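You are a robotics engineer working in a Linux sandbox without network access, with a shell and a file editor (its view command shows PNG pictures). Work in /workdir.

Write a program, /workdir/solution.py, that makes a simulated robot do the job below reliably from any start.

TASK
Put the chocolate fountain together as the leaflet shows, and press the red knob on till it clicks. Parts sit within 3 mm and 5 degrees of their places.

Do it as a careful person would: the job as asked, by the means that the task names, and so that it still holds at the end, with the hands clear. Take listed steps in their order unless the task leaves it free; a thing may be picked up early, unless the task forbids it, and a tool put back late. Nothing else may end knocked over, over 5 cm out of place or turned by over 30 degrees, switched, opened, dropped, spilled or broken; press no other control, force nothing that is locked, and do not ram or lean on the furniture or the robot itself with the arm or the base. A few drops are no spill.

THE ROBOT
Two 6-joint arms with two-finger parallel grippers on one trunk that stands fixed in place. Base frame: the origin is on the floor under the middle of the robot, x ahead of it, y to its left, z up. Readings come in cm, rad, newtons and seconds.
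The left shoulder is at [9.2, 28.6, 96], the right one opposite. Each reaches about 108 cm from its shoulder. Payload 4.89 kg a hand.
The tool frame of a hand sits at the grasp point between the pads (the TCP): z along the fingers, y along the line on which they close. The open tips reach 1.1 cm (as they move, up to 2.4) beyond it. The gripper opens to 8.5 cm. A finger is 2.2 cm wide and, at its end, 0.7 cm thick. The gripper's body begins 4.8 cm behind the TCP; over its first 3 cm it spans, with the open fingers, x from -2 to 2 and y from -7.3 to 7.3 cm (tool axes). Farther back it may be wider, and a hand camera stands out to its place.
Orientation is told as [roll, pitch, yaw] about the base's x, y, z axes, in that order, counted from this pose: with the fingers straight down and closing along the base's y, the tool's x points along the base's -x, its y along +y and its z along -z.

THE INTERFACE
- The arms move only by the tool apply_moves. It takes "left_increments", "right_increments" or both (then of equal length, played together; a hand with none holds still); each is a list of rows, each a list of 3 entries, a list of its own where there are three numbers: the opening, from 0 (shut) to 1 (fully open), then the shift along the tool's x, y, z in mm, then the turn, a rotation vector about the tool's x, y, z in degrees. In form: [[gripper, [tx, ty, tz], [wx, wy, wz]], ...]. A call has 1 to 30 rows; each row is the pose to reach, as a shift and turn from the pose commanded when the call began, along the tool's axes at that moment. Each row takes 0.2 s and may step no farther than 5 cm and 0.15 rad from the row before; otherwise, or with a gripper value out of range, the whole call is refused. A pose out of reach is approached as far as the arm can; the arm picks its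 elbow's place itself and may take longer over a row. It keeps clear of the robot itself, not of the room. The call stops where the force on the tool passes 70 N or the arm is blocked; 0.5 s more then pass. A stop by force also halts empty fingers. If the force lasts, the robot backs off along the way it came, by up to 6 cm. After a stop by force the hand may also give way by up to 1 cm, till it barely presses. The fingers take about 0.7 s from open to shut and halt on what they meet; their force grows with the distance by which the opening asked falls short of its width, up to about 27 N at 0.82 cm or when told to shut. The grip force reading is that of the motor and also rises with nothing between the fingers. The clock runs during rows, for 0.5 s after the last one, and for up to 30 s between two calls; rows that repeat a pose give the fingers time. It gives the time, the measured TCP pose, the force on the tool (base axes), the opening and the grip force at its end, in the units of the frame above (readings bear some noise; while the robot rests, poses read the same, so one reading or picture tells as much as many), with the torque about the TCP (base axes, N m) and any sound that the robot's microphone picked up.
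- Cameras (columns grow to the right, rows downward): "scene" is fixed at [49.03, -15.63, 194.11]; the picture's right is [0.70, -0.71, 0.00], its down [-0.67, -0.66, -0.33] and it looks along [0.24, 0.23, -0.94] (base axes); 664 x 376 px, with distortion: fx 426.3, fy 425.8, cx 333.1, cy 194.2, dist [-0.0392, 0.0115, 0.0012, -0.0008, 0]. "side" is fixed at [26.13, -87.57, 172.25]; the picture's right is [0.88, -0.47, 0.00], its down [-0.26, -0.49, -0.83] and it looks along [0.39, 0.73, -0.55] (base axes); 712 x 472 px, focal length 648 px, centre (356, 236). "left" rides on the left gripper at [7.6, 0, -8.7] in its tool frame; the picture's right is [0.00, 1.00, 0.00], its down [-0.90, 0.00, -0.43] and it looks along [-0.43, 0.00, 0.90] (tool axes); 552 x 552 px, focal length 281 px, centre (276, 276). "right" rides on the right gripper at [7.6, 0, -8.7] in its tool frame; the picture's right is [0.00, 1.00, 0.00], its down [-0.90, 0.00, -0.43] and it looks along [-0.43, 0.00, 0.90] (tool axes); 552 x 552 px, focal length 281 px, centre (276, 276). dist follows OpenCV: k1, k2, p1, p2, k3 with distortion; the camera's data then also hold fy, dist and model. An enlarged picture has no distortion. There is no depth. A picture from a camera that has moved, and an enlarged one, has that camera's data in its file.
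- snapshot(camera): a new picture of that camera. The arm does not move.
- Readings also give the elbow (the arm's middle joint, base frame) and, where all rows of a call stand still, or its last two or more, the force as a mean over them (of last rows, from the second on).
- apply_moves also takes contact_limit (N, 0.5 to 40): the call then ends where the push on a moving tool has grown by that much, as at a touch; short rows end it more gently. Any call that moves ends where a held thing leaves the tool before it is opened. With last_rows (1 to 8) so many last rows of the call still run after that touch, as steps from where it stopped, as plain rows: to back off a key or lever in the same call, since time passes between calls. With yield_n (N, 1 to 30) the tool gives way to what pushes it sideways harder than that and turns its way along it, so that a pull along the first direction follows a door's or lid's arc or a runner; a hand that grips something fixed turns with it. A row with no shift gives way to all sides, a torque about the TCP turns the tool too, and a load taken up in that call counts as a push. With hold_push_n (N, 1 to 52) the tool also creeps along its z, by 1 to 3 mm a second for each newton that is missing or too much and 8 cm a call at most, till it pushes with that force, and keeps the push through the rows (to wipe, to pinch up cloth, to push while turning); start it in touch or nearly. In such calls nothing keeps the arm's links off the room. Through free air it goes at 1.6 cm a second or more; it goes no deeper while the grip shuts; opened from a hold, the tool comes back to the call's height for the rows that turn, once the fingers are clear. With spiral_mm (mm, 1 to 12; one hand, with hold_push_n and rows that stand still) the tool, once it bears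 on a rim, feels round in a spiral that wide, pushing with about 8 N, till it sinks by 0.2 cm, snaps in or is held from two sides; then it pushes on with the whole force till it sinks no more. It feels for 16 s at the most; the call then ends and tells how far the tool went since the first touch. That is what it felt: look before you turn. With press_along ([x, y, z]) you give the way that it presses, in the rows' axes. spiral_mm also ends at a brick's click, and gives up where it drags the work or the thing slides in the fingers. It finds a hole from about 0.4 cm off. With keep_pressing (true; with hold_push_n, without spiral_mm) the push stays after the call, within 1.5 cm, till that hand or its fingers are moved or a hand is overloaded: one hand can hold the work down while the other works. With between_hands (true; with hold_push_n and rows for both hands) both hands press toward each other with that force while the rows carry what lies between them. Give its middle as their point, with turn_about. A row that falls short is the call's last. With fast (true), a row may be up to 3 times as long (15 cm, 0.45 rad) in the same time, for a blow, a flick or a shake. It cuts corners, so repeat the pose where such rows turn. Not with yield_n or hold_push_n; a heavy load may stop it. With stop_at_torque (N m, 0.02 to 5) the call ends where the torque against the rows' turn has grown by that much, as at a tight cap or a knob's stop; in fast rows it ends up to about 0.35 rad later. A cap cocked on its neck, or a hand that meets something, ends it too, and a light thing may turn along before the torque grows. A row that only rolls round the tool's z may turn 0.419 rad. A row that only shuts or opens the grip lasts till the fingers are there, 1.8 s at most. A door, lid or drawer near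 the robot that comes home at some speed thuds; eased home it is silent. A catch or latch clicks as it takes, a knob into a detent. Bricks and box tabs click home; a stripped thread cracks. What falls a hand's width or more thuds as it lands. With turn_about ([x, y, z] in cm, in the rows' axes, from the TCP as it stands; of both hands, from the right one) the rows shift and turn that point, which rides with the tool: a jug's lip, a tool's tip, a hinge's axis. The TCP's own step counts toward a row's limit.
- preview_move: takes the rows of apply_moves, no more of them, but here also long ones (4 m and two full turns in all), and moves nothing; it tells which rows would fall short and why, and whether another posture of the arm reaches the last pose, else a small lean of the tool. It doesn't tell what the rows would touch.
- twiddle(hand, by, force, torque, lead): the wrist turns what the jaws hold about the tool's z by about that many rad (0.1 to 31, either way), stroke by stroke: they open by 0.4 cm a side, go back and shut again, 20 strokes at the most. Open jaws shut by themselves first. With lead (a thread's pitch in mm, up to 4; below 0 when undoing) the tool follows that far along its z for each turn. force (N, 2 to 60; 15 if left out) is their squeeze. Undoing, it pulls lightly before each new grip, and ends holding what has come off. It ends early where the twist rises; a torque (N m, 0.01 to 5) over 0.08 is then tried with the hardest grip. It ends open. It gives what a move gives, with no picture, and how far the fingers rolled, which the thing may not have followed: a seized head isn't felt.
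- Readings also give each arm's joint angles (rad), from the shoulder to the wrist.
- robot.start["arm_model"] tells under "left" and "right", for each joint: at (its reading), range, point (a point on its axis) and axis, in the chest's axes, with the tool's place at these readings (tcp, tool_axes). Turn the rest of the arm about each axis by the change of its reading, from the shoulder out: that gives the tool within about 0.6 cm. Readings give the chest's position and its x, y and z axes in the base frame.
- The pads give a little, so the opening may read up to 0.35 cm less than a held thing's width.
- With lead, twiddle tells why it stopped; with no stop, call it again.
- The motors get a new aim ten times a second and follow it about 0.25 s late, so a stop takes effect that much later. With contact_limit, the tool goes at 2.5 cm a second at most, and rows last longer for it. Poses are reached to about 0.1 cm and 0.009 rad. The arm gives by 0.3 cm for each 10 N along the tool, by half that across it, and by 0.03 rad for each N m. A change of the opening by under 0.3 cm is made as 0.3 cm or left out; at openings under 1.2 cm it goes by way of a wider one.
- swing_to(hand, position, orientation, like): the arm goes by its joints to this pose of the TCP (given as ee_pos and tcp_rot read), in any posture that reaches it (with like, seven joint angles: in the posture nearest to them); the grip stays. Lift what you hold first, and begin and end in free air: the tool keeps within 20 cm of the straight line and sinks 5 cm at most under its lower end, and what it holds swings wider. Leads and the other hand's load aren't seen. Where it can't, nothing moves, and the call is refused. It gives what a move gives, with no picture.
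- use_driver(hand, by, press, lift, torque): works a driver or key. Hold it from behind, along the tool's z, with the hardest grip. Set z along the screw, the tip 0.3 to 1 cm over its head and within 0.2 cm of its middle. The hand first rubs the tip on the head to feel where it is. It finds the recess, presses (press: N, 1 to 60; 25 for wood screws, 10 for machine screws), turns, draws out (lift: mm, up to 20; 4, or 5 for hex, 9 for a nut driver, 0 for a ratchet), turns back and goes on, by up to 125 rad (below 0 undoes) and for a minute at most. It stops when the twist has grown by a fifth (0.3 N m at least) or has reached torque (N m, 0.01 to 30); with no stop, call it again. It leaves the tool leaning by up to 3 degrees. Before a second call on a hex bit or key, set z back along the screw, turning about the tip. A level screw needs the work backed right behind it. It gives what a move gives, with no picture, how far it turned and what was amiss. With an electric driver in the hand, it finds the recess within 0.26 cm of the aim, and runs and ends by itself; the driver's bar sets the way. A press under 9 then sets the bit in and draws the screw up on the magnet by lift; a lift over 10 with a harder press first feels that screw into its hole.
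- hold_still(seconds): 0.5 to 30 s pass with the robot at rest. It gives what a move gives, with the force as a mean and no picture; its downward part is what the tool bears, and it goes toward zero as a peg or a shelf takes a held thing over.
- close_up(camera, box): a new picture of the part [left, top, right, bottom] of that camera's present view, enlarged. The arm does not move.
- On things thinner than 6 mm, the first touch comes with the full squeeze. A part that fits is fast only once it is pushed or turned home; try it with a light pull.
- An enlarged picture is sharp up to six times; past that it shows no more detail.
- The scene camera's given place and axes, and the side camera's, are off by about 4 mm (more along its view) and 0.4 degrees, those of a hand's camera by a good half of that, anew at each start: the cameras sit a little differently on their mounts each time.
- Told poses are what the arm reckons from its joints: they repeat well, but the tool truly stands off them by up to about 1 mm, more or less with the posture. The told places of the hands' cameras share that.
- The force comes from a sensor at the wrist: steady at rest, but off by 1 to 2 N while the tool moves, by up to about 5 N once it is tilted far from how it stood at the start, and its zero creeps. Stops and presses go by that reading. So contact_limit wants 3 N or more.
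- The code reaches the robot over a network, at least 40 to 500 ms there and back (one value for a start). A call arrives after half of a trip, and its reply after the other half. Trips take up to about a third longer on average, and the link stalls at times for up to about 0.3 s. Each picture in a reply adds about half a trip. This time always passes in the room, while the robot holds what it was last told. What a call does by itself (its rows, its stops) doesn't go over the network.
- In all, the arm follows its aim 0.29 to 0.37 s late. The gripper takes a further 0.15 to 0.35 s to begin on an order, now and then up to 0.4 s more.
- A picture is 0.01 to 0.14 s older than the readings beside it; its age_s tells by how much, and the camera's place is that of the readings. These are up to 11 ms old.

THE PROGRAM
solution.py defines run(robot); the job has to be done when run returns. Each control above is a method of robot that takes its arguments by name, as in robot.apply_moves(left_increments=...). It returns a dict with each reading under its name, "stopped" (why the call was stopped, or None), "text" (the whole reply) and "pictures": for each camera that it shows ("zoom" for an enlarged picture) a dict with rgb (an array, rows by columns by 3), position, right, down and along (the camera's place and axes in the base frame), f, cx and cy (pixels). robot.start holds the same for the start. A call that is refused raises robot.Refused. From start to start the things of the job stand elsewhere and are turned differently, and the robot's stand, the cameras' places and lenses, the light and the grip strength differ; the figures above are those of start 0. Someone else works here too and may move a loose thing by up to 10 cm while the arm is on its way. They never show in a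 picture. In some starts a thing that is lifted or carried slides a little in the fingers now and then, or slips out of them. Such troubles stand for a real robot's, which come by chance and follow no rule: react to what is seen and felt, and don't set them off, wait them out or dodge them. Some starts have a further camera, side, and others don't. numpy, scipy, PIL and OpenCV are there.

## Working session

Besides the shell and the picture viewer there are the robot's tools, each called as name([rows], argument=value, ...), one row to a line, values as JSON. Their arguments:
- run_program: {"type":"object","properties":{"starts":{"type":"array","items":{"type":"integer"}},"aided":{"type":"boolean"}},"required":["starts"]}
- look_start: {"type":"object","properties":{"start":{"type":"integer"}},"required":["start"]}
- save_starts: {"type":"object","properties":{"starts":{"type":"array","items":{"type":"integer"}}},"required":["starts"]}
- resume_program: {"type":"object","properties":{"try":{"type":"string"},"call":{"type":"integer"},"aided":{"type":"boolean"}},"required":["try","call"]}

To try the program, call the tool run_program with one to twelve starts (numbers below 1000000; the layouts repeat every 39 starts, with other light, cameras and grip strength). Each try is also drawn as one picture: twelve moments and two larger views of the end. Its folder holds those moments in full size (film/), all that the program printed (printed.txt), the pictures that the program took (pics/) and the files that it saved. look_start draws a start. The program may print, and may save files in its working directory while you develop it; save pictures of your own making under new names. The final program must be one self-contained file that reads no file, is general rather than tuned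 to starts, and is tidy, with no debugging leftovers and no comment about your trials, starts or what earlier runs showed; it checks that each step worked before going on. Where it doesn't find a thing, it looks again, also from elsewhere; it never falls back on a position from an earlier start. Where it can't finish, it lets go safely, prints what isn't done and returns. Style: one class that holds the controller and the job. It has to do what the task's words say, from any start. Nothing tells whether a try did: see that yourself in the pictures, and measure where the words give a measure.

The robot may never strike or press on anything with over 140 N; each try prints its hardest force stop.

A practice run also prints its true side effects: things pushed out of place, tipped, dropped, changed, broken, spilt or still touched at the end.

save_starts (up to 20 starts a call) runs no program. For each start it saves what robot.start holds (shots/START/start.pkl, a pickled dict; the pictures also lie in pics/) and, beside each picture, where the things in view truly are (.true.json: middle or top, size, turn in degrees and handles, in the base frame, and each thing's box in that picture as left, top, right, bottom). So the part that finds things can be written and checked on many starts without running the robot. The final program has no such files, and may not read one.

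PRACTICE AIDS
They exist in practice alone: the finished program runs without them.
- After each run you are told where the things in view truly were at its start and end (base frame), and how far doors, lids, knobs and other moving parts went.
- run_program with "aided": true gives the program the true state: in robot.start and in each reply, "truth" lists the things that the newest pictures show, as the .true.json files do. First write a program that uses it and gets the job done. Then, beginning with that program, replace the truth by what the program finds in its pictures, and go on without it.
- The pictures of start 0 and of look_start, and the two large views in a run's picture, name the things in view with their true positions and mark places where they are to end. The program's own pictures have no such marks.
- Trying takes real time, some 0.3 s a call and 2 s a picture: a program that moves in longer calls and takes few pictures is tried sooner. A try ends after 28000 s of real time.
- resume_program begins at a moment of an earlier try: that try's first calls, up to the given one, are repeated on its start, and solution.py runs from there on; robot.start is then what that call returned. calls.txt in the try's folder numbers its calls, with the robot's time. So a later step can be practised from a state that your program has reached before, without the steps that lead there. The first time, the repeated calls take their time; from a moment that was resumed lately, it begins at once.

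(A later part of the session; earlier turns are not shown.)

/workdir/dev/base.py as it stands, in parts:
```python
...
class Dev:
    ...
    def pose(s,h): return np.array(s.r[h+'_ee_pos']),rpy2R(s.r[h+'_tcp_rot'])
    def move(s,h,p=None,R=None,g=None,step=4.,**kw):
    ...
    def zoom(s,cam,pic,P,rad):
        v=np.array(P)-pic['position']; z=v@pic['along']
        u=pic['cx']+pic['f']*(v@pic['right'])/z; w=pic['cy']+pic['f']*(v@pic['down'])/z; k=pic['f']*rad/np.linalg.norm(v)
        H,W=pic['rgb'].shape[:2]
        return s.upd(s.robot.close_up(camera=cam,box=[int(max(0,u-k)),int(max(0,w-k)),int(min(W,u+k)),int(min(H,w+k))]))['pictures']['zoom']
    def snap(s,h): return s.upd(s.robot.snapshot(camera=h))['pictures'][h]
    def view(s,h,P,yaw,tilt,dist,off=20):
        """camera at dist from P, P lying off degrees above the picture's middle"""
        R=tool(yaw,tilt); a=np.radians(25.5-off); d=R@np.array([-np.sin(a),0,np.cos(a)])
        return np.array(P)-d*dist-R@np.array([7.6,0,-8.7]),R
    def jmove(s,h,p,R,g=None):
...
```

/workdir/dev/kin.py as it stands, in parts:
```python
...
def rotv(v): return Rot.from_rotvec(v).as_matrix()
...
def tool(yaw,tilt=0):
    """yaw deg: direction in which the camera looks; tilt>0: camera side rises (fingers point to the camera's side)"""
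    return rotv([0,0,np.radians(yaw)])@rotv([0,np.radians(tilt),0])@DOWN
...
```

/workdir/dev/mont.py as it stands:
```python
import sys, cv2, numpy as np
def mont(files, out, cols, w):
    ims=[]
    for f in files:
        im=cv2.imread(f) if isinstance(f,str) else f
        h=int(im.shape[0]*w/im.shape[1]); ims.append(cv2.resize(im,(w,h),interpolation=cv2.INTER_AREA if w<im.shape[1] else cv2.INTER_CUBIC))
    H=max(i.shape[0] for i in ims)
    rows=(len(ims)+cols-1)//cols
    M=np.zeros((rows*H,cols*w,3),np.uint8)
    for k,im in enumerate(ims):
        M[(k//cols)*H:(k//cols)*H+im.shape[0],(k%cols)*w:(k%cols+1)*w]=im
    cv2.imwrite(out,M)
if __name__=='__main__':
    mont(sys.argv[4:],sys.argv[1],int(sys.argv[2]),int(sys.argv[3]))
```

run_program(starts=[19], aided=true)

```text
start 19: the program ran to its end; ended at 208 s after 187 calls; force stops 0; side effects: none; picture: runs/005_start19/film.png
truly, at the start (base frame, cm): fountain base middle [56.5, -0.6, 95.7], turned -106.0 degrees; chocolate basin middle [66.0, 25.0, 92.8], turned -90.0 degrees; white auger middle [72.0, 11.5, 99.2], turned -90.0 degrees; fountain tower middle [72.8, -5.5, 97.9], turned 85.0 degrees; large tier middle [66.2, -37.8, 92.9], turned 63.0 degrees; medium tier middle [55.0, -17.0, 92.9], turned -90.0 degrees; small tier middle [70.5, -18.0, 92.9], turned -90.0 degrees; crown cup middle [51.8, -28.9, 92.6], turned -74.0 degrees; red auger knob middle [50.8, 31.7, 92.4], turned 133.0 degrees; pastry board middle [62.5, -2.0, 91.7], turned -90.0 degrees; leaflet middle [89.5, -18.5, 103.3], turned -90.0 degrees
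truly, at the end (base frame, cm): fountain base middle [56.5, -0.6, 95.7], turned -106.0 degrees; chocolate basin middle [66.0, 25.0, 92.8], turned -90.0 degrees; white auger middle [72.0, 11.5, 99.2], turned -90.0 degrees; fountain tower middle [72.8, -5.5, 97.9], turned 85.0 degrees; large tier middle [66.2, -37.8, 92.9], turned 63.0 degrees; medium tier middle [55.0, -17.0, 92.9], turned -90.0 degrees; small tier middle [70.5, -18.0, 92.9], turned -90.0 degrees; crown cup middle [51.8, -28.9, 92.6], turned -74.0 degrees; red auger knob middle [50.8, 31.7, 92.4], turned 133.0 degrees
truly, parts that move: kitchen scale tare button slides from 0 (shut) to 2 (open) mm: -0 at the start, -0 to -0 on the way, -0 at the end; top baking drawer slides from 0 (shut) to 380 (open) mm: 0 at the start, 0 to 0 on the way, 0 at the end; dial turns from 0 (shut) to 355 (open) degrees: 0 at the start, 0 to 0 on the way, 0 at the end; hob power key slides from 0 (shut) to 2 (open) mm: -0 at the start, -0 to -0 on the way, -0 at the end
no ik left [ 72.95173725  -5.08310534 121.4880732 ]
no ik left [ 72.95173725  -5.91689466 121.4880732 ]
no ik left [ 62.70371134 -13.97179209 121.97863616]
```

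```bash
cd /workdir; cat > dev/prof.py <<'EOF'
# profile views warped onto the plane through the part's axis, with a cm grid
import pickle,cv2,numpy as np,sys
sys.path.insert(0,'dev'); from mont import mont
out,T=pickle.load(open('runs/005_start19/views.pkl','rb'))
ims=[]
for h,n,z in out:
    if z['position'][2]<105 :
        print(len(ims),n,z['position'],z['f']); ims.append(z['rgb'][:,:,::-1][::-1,::-1].copy())
mont(ims,'pics/m1.png',4,480)
EOF
python3 dev/prof.py
```

```text
0 red auger knob [ 28.7   31.77 103.7 ] 4491.8
1 chocolate basin [ 28.7   25.   101.74] 1026.3
2 fountain tower [ 28.74  -5.42 101.71] 1519.3
3 white auger [ 28.64  11.47 101.8 ] 4078.1
4 white auger [ 28.63  11.47 101.8 ] 3973.5
5 white auger [ 28.63  11.47 101.8 ] 1239.7
6 shaft [ 28.67  -0.71 101.74] 2582.8
7 fountain base [ 28.67  -0.7  101.75] 865.7
8 small tier [ 28.48 -17.96 101.81] 2459.8
9 medium tier [ 28.55 -16.93 101.83] 1239.7
10 large tier [ 28.51 -37.88 103.73] 1408.8
11 crown cup [ 28.44 -28.91 102.27] 2012.6
```

View /workdir/pics/m1.png

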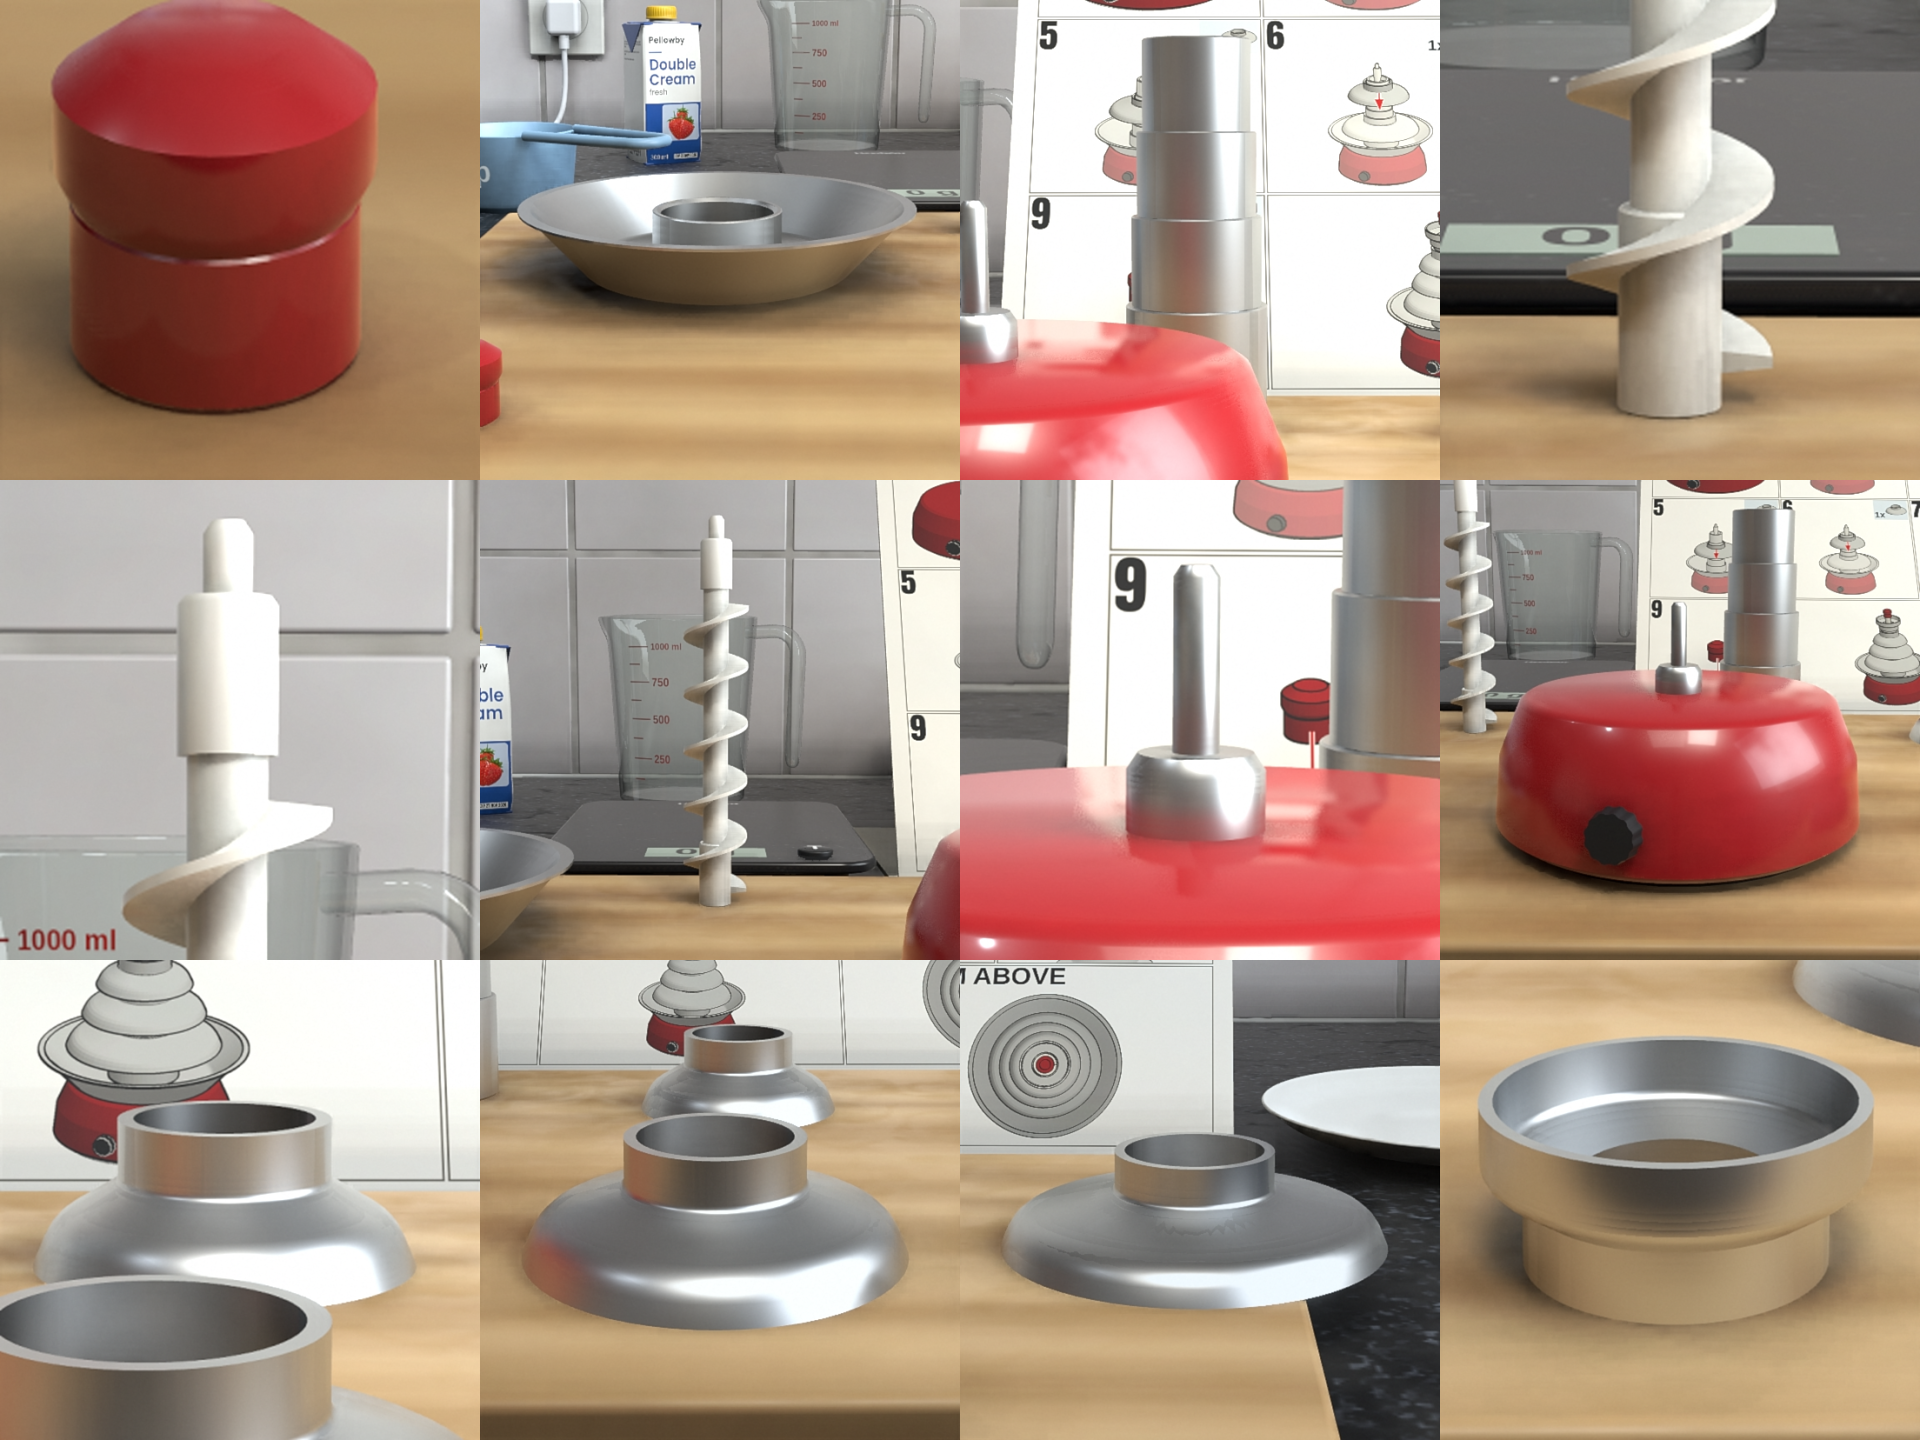

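```bash
cd /workdir; cat > dev/cal.py <<'EOF'
import pickle,cv2,numpy as np,sys
sys.path.insert(0,'dev'); from mont import mont
from kin import *
from scipy.optimize import least_squares
np.set_printoptions(precision=3,suppress=True,linewidth=170)
out,T=pickle.load(open('runs/005_start19/views.pkl','rb'))
C={'small tier':[(2.15,3),(1.85,3)],'medium tier':[(2.35,3),(2.05,3)],'large tier':[(2.55,3),(2.25,3)],'crown cup':[(2.8,2.4),(2.6,2.4)],
 'fountain tower':[(1.8,13),(1.5,13)],'chocolate basin':[(8.3,2.8),(7.85,2.9)],'shaft':[(.8,6.2)],'red auger knob':[(1,1.6)]}
T['shaft']=T['fountain base']
def cam(z,e=np.zeros(6)):
    R=np.stack([z['right'],z['down'],z['along']],1); U,_,V=np.linalg.svd(R); R=U@V
    return z['position']+R@e[:3],R@rotv(e[3:])
def proj(z,P,e=np.zeros(6)):
    p,R=cam(z,e); v=(P-p)@R
    return np.stack([z['cx']+z['f']*v[...,0]/v[...,2]-.5,z['cy']+z['f']*v[...,1]/v[...,2]-.5],-1)
ph=np.linspace(0,2*np.pi,90,endpoint=False)
def circ(c,r,zz,ph=ph): return np.stack([c[0]+r*np.cos(ph),c[1]+r*np.sin(ph),0*ph+91.4+zz],-1)
def nrm(uv):
    t=np.roll(uv,-1,0)-np.roll(uv,1,0); t/=np.linalg.norm(t,axis=1)[:,None]; return np.c_[t[:,1],-t[:,0]]
def samp(im,uv):
    return cv2.remap(im,uv[...,0].astype('f4'),uv[...,1].astype('f4'),cv2.INTER_LINEAR,borderMode=cv2.BORDER_REPLICATE)
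V=[]
for h,n,z in out:
    im=cv2.GaussianBlur(z['rgb'].astype('f4'),(0,0),1.2)
    z['gx']=cv2.Sobel(im,-1,1,0)/8; z['gy']=cv2.Sobel(im,-1,0,1)/8
    if n in C and z['position'][2]>105: V.append([h,n,z])
def gr(z,uv,N):
    return np.linalg.norm(samp(z['gx'],uv)*N[...,:1]+samp(z['gy'],uv)*N[...,1:],axis=-1)
def edges(z,uv,N,w):
    s=np.arange(-w,w+.1,.5); g=gr(z,uv[:,None]+s[:,None]*N[:,None],N[:,None]); k=g[:,1:-1].argmax(1)+1; i=np.arange(len(k))
    a,b,c=g[i,k-1],g[i,k],g[i,k+1]; ok=(b>a)&(b>c)&(b>2.5)&(uv>3).all(1)&(uv<548).all(1)
    return uv+(s[k]+.25*(a-c)/np.minimum(a-2*b+c,-1e-6))[:,None]*N,ok
if __name__=='__main__':
  names=list(C); 
  # coarse shift
  sh=[]
  for h,n,z in V:
    uv=[proj(z,circ(T[n],*c)) for c in C[n]]; N=np.vstack([nrm(u) for u in uv]); uv=np.vstack(uv)
    w=int(z['f']/30*.6); best=(0,)
    d=np.stack(np.meshgrid(np.arange(-w,w+1,2.),np.arange(-w,w+1,2.)),-1).reshape(-1,2)
    g=np.minimum(gr(z,uv[None]+d[:,None],N[None]),8).mean(1); sh.append(d[g.argmax()])
  def unpack(x):
    E={'left':x[:6],'right':x[6:12]}; k=12; P={};D={}
    for n in names:
        P[n]=T[n][:2]+x[k:k+2]; k+=2; D[n]=np.array(C[n])+x[k:k+2*len(C[n])].reshape(-1,2); k+=2*len(C[n])
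    return E,P,D,x[k:].reshape(-1,3)
  x=np.zeros(12+sum(2+2*len(c) for c in C.values())+3*len(V))
  for it in range(5):
    E,P,D,dv=unpack(x); obs=[]
    for i,(h,n,z) in enumerate(V):
        o=[]
        for c in D[n]:
            uv=proj(z,circ(P[n],*c)+dv[i],E[h])+(sh[i] if it==0 else 0); N=nrm(uv); q,ok=edges(z,uv,N,4 if it<2 else 2.5); o.append((q,N,ok))
        obs.append(o)
    def res(x,split=False):
        E,P,D,dv=unpack(x); r=[]
        for i,(h,n,z) in enumerate(V):
            for c,(q,N,ok) in zip(D[n],obs[i]): r.append(((proj(z,circ(P[n],*c)+dv[i],E[h])-q)*N).sum(1)[ok]*.5)
        if split: return r
        r.append(dv.ravel()/.04*.5)
        for n in names: r.append((P[n]-T[n][:2])/.04*.5); r.append([(D[n][0][1]-C[n][0][1])/(.02 if 'tier' in n or 'tower' in n or 'cup' in n else 1)])
        return np.concatenate(r)
    x=least_squares(res,x,loss='soft_l1',f_scale=.5,max_nfev=8,x_scale='jac').x
  E,P,D,dv=unpack(x); print(E)
  for n in names: print(n,P[n]-T[n][:2],D[n].ravel())
  print(dv.std(0),np.abs(dv).max(0)); print([round(float(np.median(abs(r)))*2,2) if len(r) else -1 for r in res(x,True)])
  pickle.dump((E,P,dv),open('dev/cal.pkl','wb'))
EOF
time python3 dev/cal.py
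```

```text
{'left': array([-0.205, -0.174, -0.479, -0.   ,  0.002, -0.004]), 'right': array([ 0.097, -0.202, -0.411, -0.003, -0.006,  0.001])}
small tier [-0.035 -0.006] [2.157 3.    1.836 3.008]
medium tier [-0.033  0.   ] [2.357 2.999 2.033 3.012]
large tier [-0.044 -0.013] [2.556 3.    2.232 3.011]
crown cup [-0.029 -0.007] [2.797 2.4   2.592 2.4  ]
fountain tower [ 0.009 -0.053] [ 1.792 13.     1.437 13.075]
chocolate basin [ 0.084 -0.13 ] [8.436 2.848 7.926 2.86 ]
shaft [ 0.36  -0.096] [0.816 5.928]
red auger knob [ 0.103 -0.102] [1.004 1.665]
[0.037 0.027 0.016] [0.183 0.115 0.034]
[0.22, 0.13, 0.13, 0.3, 0.09, 0.65, 0.19, 0.11, 0.14, 0.74, 0.18, 0.12, 0.14, 0.76, 0.43, 0.8, 0.2, 0.12, 0.11, 0.79, 0.33, 0.08, 0.08, 0.9, 0.15, 0.07, 0.09, 0.07, 0.07, 0.07, 0.11, 0.12, 0.1, 0.06, 0.14, 0.08, 0.11, 0.11, 0.09, 0.11, 0.09, 0.05, 0.1, 0.05, 0.17, 0.07, 0.11, 0.13, 0.1, 0.08, 0.15, 0.08, 0.16, 0.07, 0.11, 0.14, 0.12, 0.07, 0.12, 0.08, 0.15, 0.1, 0.09, 0.15]
real	1m6.000s
user	1m8.488s
sys	0m5.441s
```

```bash
cd /workdir; cat > dev/rz.py <<'EOF'
import sys; sys.path.insert(0,'dev')
from cal import *
E,P,dv=pickle.load(open('dev/cal.pkl','rb'))
from scipy.ndimage import maximum_filter
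ims=[]
for n,R,H in (('small tier',4.2,3.3),('medium tier',5.3,3.3),('large tier',6.6,3.3),('crown cup',3.1,2.8),('chocolate basin',8.8,3.3),('fountain tower',2.7,13.3),('red auger knob',1.3,2.3),('shaft',1.2,9)):
    st=.02
    rs=np.arange(0.1,R,st); zs=np.arange(-.2 if n!='shaft' else 4.8,H,st); M=np.zeros((len(zs),len(rs)))
    for i,(h,nn,z) in enumerate(V):
        if nn!=n: continue
        c=P[n]
        for j,zz in enumerate(zs):
            X=np.stack([c[0]+rs[:,None]*np.cos(ph),c[1]+rs[:,None]*np.sin(ph),0*rs[:,None]*ph+91.4+zz],-1)+dv[i]
            uv=proj(z,X,E[h]); t=np.roll(uv,-1,1)-np.roll(uv,1,1); t/=np.linalg.norm(t,axis=-1,keepdims=True); N=np.stack([t[...,1],-t[...,0]],-1)
            M[j]+=np.clip(gr(z,uv,N)-gr(z,uv,t),0,5).mean(1)
    pk=np.argwhere((M==maximum_filter(M,9))&(M>.2*M.max())); pk=sorted(pk,key=lambda p:-M[tuple(p)])[:14]
    print(n,[(round(float(rs[b]),2),round(float(zs[a]),2),round(float(M[a,b]/M.max()),2)) for a,b in pk])
EOF
time python3 dev/rz.py
```

```text
small tier [(1.84, 2.94, 1.0), (1.84, 2.96, 1.0), (1.82, 2.98, 1.0), (1.84, 2.98, 1.0), (1.82, 3.0, 1.0), (1.84, 3.0, 1.0), (1.82, 3.02, 1.0), (1.84, 3.02, 1.0), (1.82, 3.04, 1.0), (1.84, 3.04, 1.0), (1.82, 3.06, 1.0), (1.84, 3.06, 1.0), (1.84, 3.08, 1.0), (2.16, 3.0, 0.95)]
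medium tier [(2.04, 2.92, 1.0), (2.04, 2.94, 1.0), (2.02, 2.96, 1.0), (2.04, 2.96, 1.0), (2.02, 2.98, 1.0), (2.04, 2.98, 1.0), (2.02, 3.0, 1.0), (2.04, 3.0, 1.0), (2.02, 3.02, 1.0), (2.04, 3.02, 1.0), (2.02, 3.04, 1.0), (2.04, 3.04, 1.0), (2.02, 3.06, 1.0), (2.04, 3.06, 1.0)]
large tier [(2.22, 3.1, 1.0), (2.54, 3.02, 0.84), (6.18, -0.08, 0.83), (5.72, 0.98, 0.82), (2.26, 1.36, 0.77), (2.38, 0.94, 0.71), (2.12, 2.0, 0.69), (2.66, 1.76, 0.69), (2.66, 2.7, 0.69), (2.68, 2.14, 0.6), (2.44, 2.3, 0.56), (2.12, 0.52, 0.28), (6.3, 2.56, 0.22), (6.36, 3.28, 0.21)]
crown cup [(1.44, 1.16, 1.0), (1.44, 1.18, 1.0), (1.44, 1.2, 1.0), (1.44, 1.22, 1.0), (1.46, 1.22, 1.0), (2.8, 2.36, 0.94), (2.6, 2.42, 0.93), (2.44, 1.52, 0.77), (2.82, 1.72, 0.6), (2.56, 1.08, 0.59), (2.66, 0.74, 0.54), (2.74, 1.94, 0.52), (2.88, 2.1, 0.51), (2.66, 2.78, 0.41)]
chocolate basin [(0.92, 0.16, 1.0), (0.94, 0.16, 1.0), (0.92, 0.18, 1.0), (0.94, 0.18, 1.0), (0.9, 0.2, 1.0), (0.92, 0.2, 1.0), (0.94, 0.2, 1.0), (0.9, 0.22, 1.0), (0.92, 0.22, 1.0), (0.94, 0.22, 1.0), (0.96, 0.22, 1.0), (0.9, 0.24, 1.0), (0.92, 0.24, 1.0), (0.94, 0.24, 1.0)]
fountain tower [(1.44, 12.98, 1.0), (1.44, 13.0, 1.0), (1.42, 13.02, 1.0), (1.44, 13.02, 1.0), (1.46, 13.02, 1.0), (1.42, 13.04, 1.0), (1.44, 13.04, 1.0), (1.46, 13.04, 1.0), (1.4, 13.06, 1.0), (1.42, 13.06, 1.0), (1.44, 13.06, 1.0), (1.46, 13.06, 1.0), (1.48, 13.06, 1.0), (1.4, 13.08, 1.0)]
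red auger knob [(1.0, 1.64, 1.0), (1.02, 1.22, 0.59), (0.9, -0.04, 0.44), (1.14, 1.1, 0.29), (0.7, -0.1, 0.23), (1.24, 0.76, 0.21), (0.72, 1.22, 0.21), (0.68, 1.34, 0.2)]
shaft [(0.76, 6.14, 1.0), (0.82, 5.94, 0.99), (0.2, 8.54, 0.93), (0.2, 6.76, 0.81), (0.3, 8.26, 0.81), (0.12, 6.52, 0.81), (0.92, 5.36, 0.78), (0.98, 5.16, 0.73), (0.68, 5.68, 0.73), (0.1, 6.16, 0.7), (0.2, 7.88, 0.7), (0.1, 5.34, 0.7), (1.04, 5.36, 0.7), (0.4, 7.54, 0.67)]
real	0m56.896s
user	0m52.856s
sys	0m4.202s
```

```bash
cd /workdir; sed -i 's/M\[j\]+=np.clip(gr(z,uv,N)-gr(z,uv,t),0,5).mean(1)/M[j]+=(np.clip(gr(z,uv,N)-2*gr(z,uv,t),0,99)**.6).mean(1)/; s/\[:14\]/[:16]/; s/maximum_filter(M,9)/maximum_filter(M,7)/' dev/rz.py; cat >> dev/rz.py <<'EOF'
    im=cv2.applyColorMap((255*(M[::-1]/M.max())).astype('u1'),cv2.COLORMAP_INFERNO); ims.append(im)
W=np.zeros((700,1100,3),'u1'); y=0
for im in ims[:4]: W[y:y+im.shape[0],:im.shape[1]]=im; y+=172 if im is not ims[2] else 176
W[:ims[4].shape[0],340:340+ims[4].shape[1]]=ims[4]; W[:ims[5].shape[0],800:800+ims[5].shape[1]]=ims[5]
W[300:300+ims[6].shape[0],400:400+ims[6].shape[1]]=ims[6];W[300:300+ims[7].shape[0],500:500+ims[7].shape[1]]=ims[7]
cv2.imwrite('pics/m1.png',W)
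EOF
python3 dev/rz.py
```

```text
small tier [(1.84, 3.0, 1.0), (2.16, 3.0, 0.72), (2.22, 1.82, 0.45), (1.84, 1.5, 0.44), (1.66, 2.12, 0.34), (2.28, 2.16, 0.33), (2.32, 2.46, 0.33), (2.28, 2.58, 0.32), (2.04, 2.38, 0.31), (3.46, 0.9, 0.3), (2.04, 0.84, 0.3), (3.4, 0.6, 0.24), (3.88, 0.02, 0.23), (2.08, 2.58, 0.22), (3.26, 1.34, 0.22)]
medium tier [(2.04, 3.0, 1.0), (2.36, 3.0, 0.76), (2.44, 1.76, 0.59), (2.06, 1.44, 0.48), (2.54, 2.4, 0.43), (1.86, 2.1, 0.41), (2.24, 2.36, 0.4), (2.28, 0.74, 0.39), (2.18, 1.0, 0.37), (4.54, 0.86, 0.36), (4.98, -0.02, 0.29), (4.24, 1.74, 0.27)]
large tier [(2.24, 3.0, 1.0), (2.64, 1.8, 0.74), (2.56, 3.0, 0.71), (2.72, 2.42, 0.58), (2.26, 1.42, 0.58), (5.74, 0.78, 0.56), (6.18, 0.02, 0.55), (2.08, 2.08, 0.51), (2.46, 0.74, 0.47), (2.38, 1.02, 0.45), (2.44, 2.34, 0.4), (2.04, 0.2, 0.2)]
crown cup [(1.44, 1.2, 1.0), (2.6, 2.4, 0.62), (1.4, 0.96, 0.58), (2.44, 1.6, 0.5), (2.8, 2.4, 0.49), (2.54, 1.04, 0.31), (2.82, 1.72, 0.28), (2.66, 0.68, 0.27), (2.74, 1.98, 0.27), (2.68, 0.88, 0.26), (2.8, 1.56, 0.25), (2.88, 2.12, 0.22)]
chocolate basin [(0.94, 0.34, 1.0), (7.92, 2.88, 0.8), (8.44, 2.84, 0.79), (2.62, 2.56, 0.73), (5.26, 0.62, 0.66), (5.42, 0.66, 0.55), (2.56, 2.04, 0.54), (2.44, 2.42, 0.54), (2.84, 2.5, 0.52), (2.78, 2.7, 0.51), (2.52, 2.9, 0.49), (2.4, 0.58, 0.46), (2.68, 3.0, 0.44), (2.86, 1.88, 0.41), (8.48, 1.78, 0.39), (2.88, 1.04, 0.38)]
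fountain tower [(1.44, 13.08, 1.0), (1.76, 13.1, 0.72), (1.8, 13.0, 0.71), (1.98, 10.22, 0.37), (2.02, 10.04, 0.36), (2.36, 4.32, 0.35), (2.14, 7.28, 0.35), (1.6, 12.6, 0.34), (1.56, 12.74, 0.33), (2.06, 6.82, 0.28), (2.3, 3.86, 0.28), (1.86, 9.66, 0.27), (2.48, 5.08, 0.24), (1.96, 12.34, 0.24), (2.16, 11.92, 0.22), (2.16, 11.06, 0.21)]
red auger knob [(1.0, 1.66, 1.0), (1.02, 1.22, 0.41), (1.0, 1.14, 0.39), (0.9, -0.04, 0.24), (1.14, 1.14, 0.22), (0.92, 0.06, 0.22)]
shaft [(0.76, 6.2, 1.0), (0.82, 5.92, 0.83), (0.7, 6.0, 0.8), (0.88, 5.66, 0.66), (0.68, 5.7, 0.64), (0.2, 8.62, 0.6), (0.88, 6.36, 0.59), (0.24, 8.48, 0.56), (0.98, 5.12, 0.53), (0.14, 8.44, 0.49), (1.04, 5.38, 0.49), (1.0, 5.66, 0.46), (1.0, 5.98, 0.44), (0.1, 6.52, 0.43), (0.2, 6.8, 0.4), (0.22, 7.12, 0.4)]
```

View /workdir/pics/m1.png

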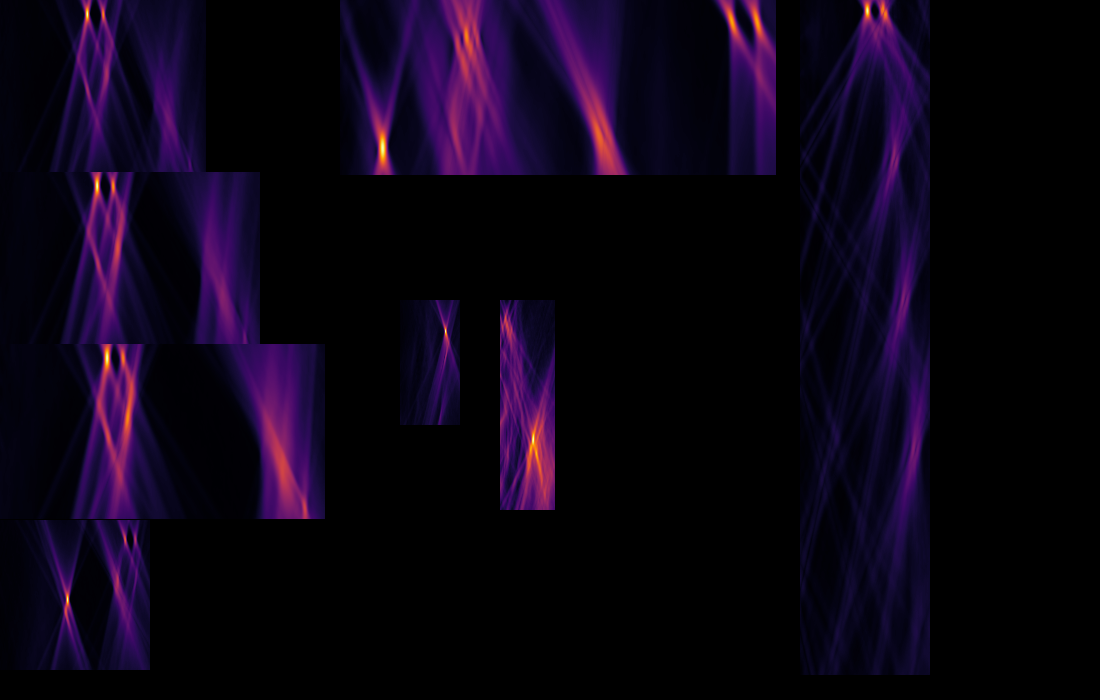

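```bash
cd /workdir; grep -h -o '"name": "leaflet[^}]*' shots/*/pics/*.true.json | sort | uniq | cut -c1-170 | head -3; cat > dev/e3.py <<'EOF'
def run(robot):
    d=Dev(robot); out=[]
    d.jmove('right',[45,-25,115],tool(0))
    p,R=d.view('left',[45,-25,125],-90,-45,50,off=19.5); print(p)
    d.jmove('left',p,R)
    for yaw,g in ((0,1),(90,1),(90,.6),(90,.15)):
        d.jmove('right',[45,-25,115],tool(yaw),g); d.move('right',g=g)
        pic=d.snap('left'); z=d.zoom('left',pic,[45,-25,121 if yaw else 128],10 if yaw else 19); out.append((z,d.pose('right'),d.r['right_finger_gap']))
    d.move('right',g=.6); d.move('right',g=.6);out.append((d.snap('right'),d.pose('right'),d.r['right_finger_gap']))
    print(d.r['text'])
    pickle.dump(out,open('views.pkl','wb'))
EOF
cat dev/kin.py dev/base.py dev/e3.py > solution.py
```

```text
"name": "leaflet", "centre": [89.5, -18.5, 103.3], "size": [42.0, 19.3, 26.5], "yaw": -90.0, "tilt": 0, "foot_top_z": [90.0, 116.5], "box": [0, 381, 209, 552]
"name": "leaflet", "centre": [89.5, -18.5, 103.3], "size": [42.0, 19.3, 26.5], "yaw": -90.0, "tilt": 0, "foot_top_z": [90.0, 116.5], "box": [2, 211, 306, 472]
"name": "leaflet", "centre": [89.5, -18.5, 103.3], "size": [42.0, 19.3, 26.5], "yaw": -90.0, "tilt": 0, "foot_top_z": [90.0, 116.5], "box": [206, 356, 517, 552]
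```

run_program(starts=[16])

```text
start 16: the program crashed; ended at 4 s after 5 calls; force stops 0; side effects: none; picture: runs/006_start16/film.png
truly, at the start (base frame, cm): fountain base middle [75.2, -2.0, 95.7], turned -90.0 degrees; chocolate basin middle [81.0, 25.0, 92.8], turned -90.0 degrees; white auger middle [87.0, 11.5, 99.2], turned -90.0 degrees; fountain tower middle [69.3, 10.1, 97.9], turned 100.0 degrees; large tier middle [83.5, -31.0, 92.9], turned -90.0 degrees; medium tier middle [70.0, -17.0, 92.9], turned -90.0 degrees; small tier middle [85.5, -18.0, 92.9], turned -90.0 degrees; crown cup middle [70.2, -38.7, 92.6], turned 89.0 degrees; red auger knob middle [69.0, 32.4, 92.4], turned -106.0 degrees; pastry board middle [77.5, -2.0, 91.7], turned -90.0 degrees
truly, at the end (base frame, cm): fountain base middle [75.2, -2.0, 95.7], turned -90.0 degrees; chocolate basin middle [81.0, 25.0, 92.8], turned -90.0 degrees; white auger middle [87.0, 11.5, 99.2], turned -90.0 degrees; fountain tower middle [69.3, 10.1, 97.9], turned 100.0 degrees; large tier middle [83.5, -31.0, 92.9], turned -90.0 degrees; medium tier middle [70.0, -17.0, 92.9], turned -90.0 degrees; small tier middle [85.5, -18.0, 92.9], turned -90.0 degrees; crown cup middle [70.2, -38.7, 92.6], turned 89.0 degrees; red auger knob middle [69.0, 32.4, 92.4], turned -106.0 degrees; pastry board middle [77.5, -2.0, 91.7], turned -90.0 degrees
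[ 45.           2.33145754 155.68820209]
no ik left [ 45.           2.33145754 155.68820209]
Traceback (most recent call last):
  File "solution.py", line 100, in run
    pic=d.snap('left'); z=d.zoom('left',pic,[45,-25,121 if yaw else 128],10 if yaw else 19); out.append((z,d.pose('right'),d.r['right_finger_gap']))
                          ~~~~~~^^^^^^^^^^^^^^^^^^^^^^^^^^^^^^^^^^^^^^^^^^^^^^^^^^^^^^^^^^^
  File "solution.py", line 67, in zoom
    return s.upd(s.robot.close_up(camera=cam,box=[int(max(0,u-k)),int(max(0,w-k)),int(min(W,u+k)),int(min(H,w+k))]))['pictures']['zoom']
                 ~~~~~~~~~~~~~~~~^^^^^^^^^^^^^^^^^^^^^^^^^^^^^^^^^^^^^^^^^^^^^^^^^^^^^^^^^^^^^^^^^^^^^^^^^^^^^^^^^^
Refused: 12744 is not a number from 0 to 552
```

```bash
cd /workdir; sed -i "s/    p,R=d.view('left'.*/    p,R=[45,15,122],tool(-90,-50)/" dev/e3.py; cat dev/kin.py dev/base.py dev/e3.py > solution.py
```

```text
(no output)
```

run_program(starts=[16], aided=true)

```text
start 16: the program ran to its end; ended at 20 s after 21 calls; force stops 0; side effects: none; picture: runs/007_start16/film.png
truly, at the start (base frame, cm): fountain base middle [75.2, -2.0, 95.7], turned -90.0 degrees; chocolate basin middle [81.0, 25.0, 92.8], turned -90.0 degrees; white auger middle [87.0, 11.5, 99.2], turned -90.0 degrees; fountain tower middle [69.3, 10.1, 97.9], turned 100.0 degrees; large tier middle [83.5, -31.0, 92.9], turned -90.0 degrees; medium tier middle [70.0, -17.0, 92.9], turned -90.0 degrees; small tier middle [85.5, -18.0, 92.9], turned -90.0 degrees; crown cup middle [70.2, -38.7, 92.6], turned 89.0 degrees; red auger knob middle [69.0, 32.4, 92.4], turned -106.0 degrees; pastry board middle [77.5, -2.0, 91.7], turned -90.0 degrees
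truly, at the end (base frame, cm): fountain base middle [75.2, -2.0, 95.7], turned -90.0 degrees; chocolate basin middle [81.0, 25.0, 92.8], turned -90.0 degrees; white auger middle [87.0, 11.5, 99.2], turned -90.0 degrees; fountain tower middle [69.3, 10.1, 97.9], turned 100.0 degrees; large tier middle [83.5, -31.0, 92.9], turned -90.0 degrees; medium tier middle [70.0, -17.0, 92.9], turned -90.0 degrees; small tier middle [85.5, -18.0, 92.9], turned -90.0 degrees; crown cup middle [70.2, -38.7, 92.6], turned 89.0 degrees; red auger knob middle [69.0, 32.4, 92.4], turned -106.0 degrees
taken
```

```bash
cd /workdir; cat > dev/grid.py <<'EOF'
import sys,glob; sys.path.insert(0,'dev')
import pickle,cv2,numpy as np
from mont import mont
out=pickle.load(open(sorted(glob.glob('runs/*/views.pkl'))[-1],'rb')); ims=[]
for k,(z,(p,R),gap) in enumerate(out[:4]):
    print(gap)
    H=36 if k==0 else 18; s=600/H
    a,b=np.meshgrid((np.arange(600)-300)/s,(np.arange(600)/s-H+3))
    P=p+a[...,None]*R[:,0 if k==0 else 1]+b[...,None]*R[:,2]; v=P-z['position']; d=v@z['along']
    im=cv2.remap(z['rgb'],(z['cx']+z['f']*(v@z['right'])/d).astype('f4'),(z['cy']+z['f']*(v@z['down'])/d).astype('f4'),1)[:,:,::-1]
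    im=(255*(im/255)**.6).astype('u1')
    for t in range(-40,40,2):
        x=int(300+t*s); y=int((t+H-3)*s)
        for t2 in range(-40,40,2): cv2.circle(im,(x,int((t2+H-3)*s)),1,(0,255,255) if t*t2 else (0,0,255),-1)
        cv2.putText(im,str(t),(0,y),0,.35,(0,255,0))
    ims.append(im)
ims.append(out[4][0]['rgb'][:,:,::-1])
mont(ims,'pics/m1.png',3,600)
EOF
python3 dev/grid.py
```

```text
8.5
8.5
5.11
1.33
```

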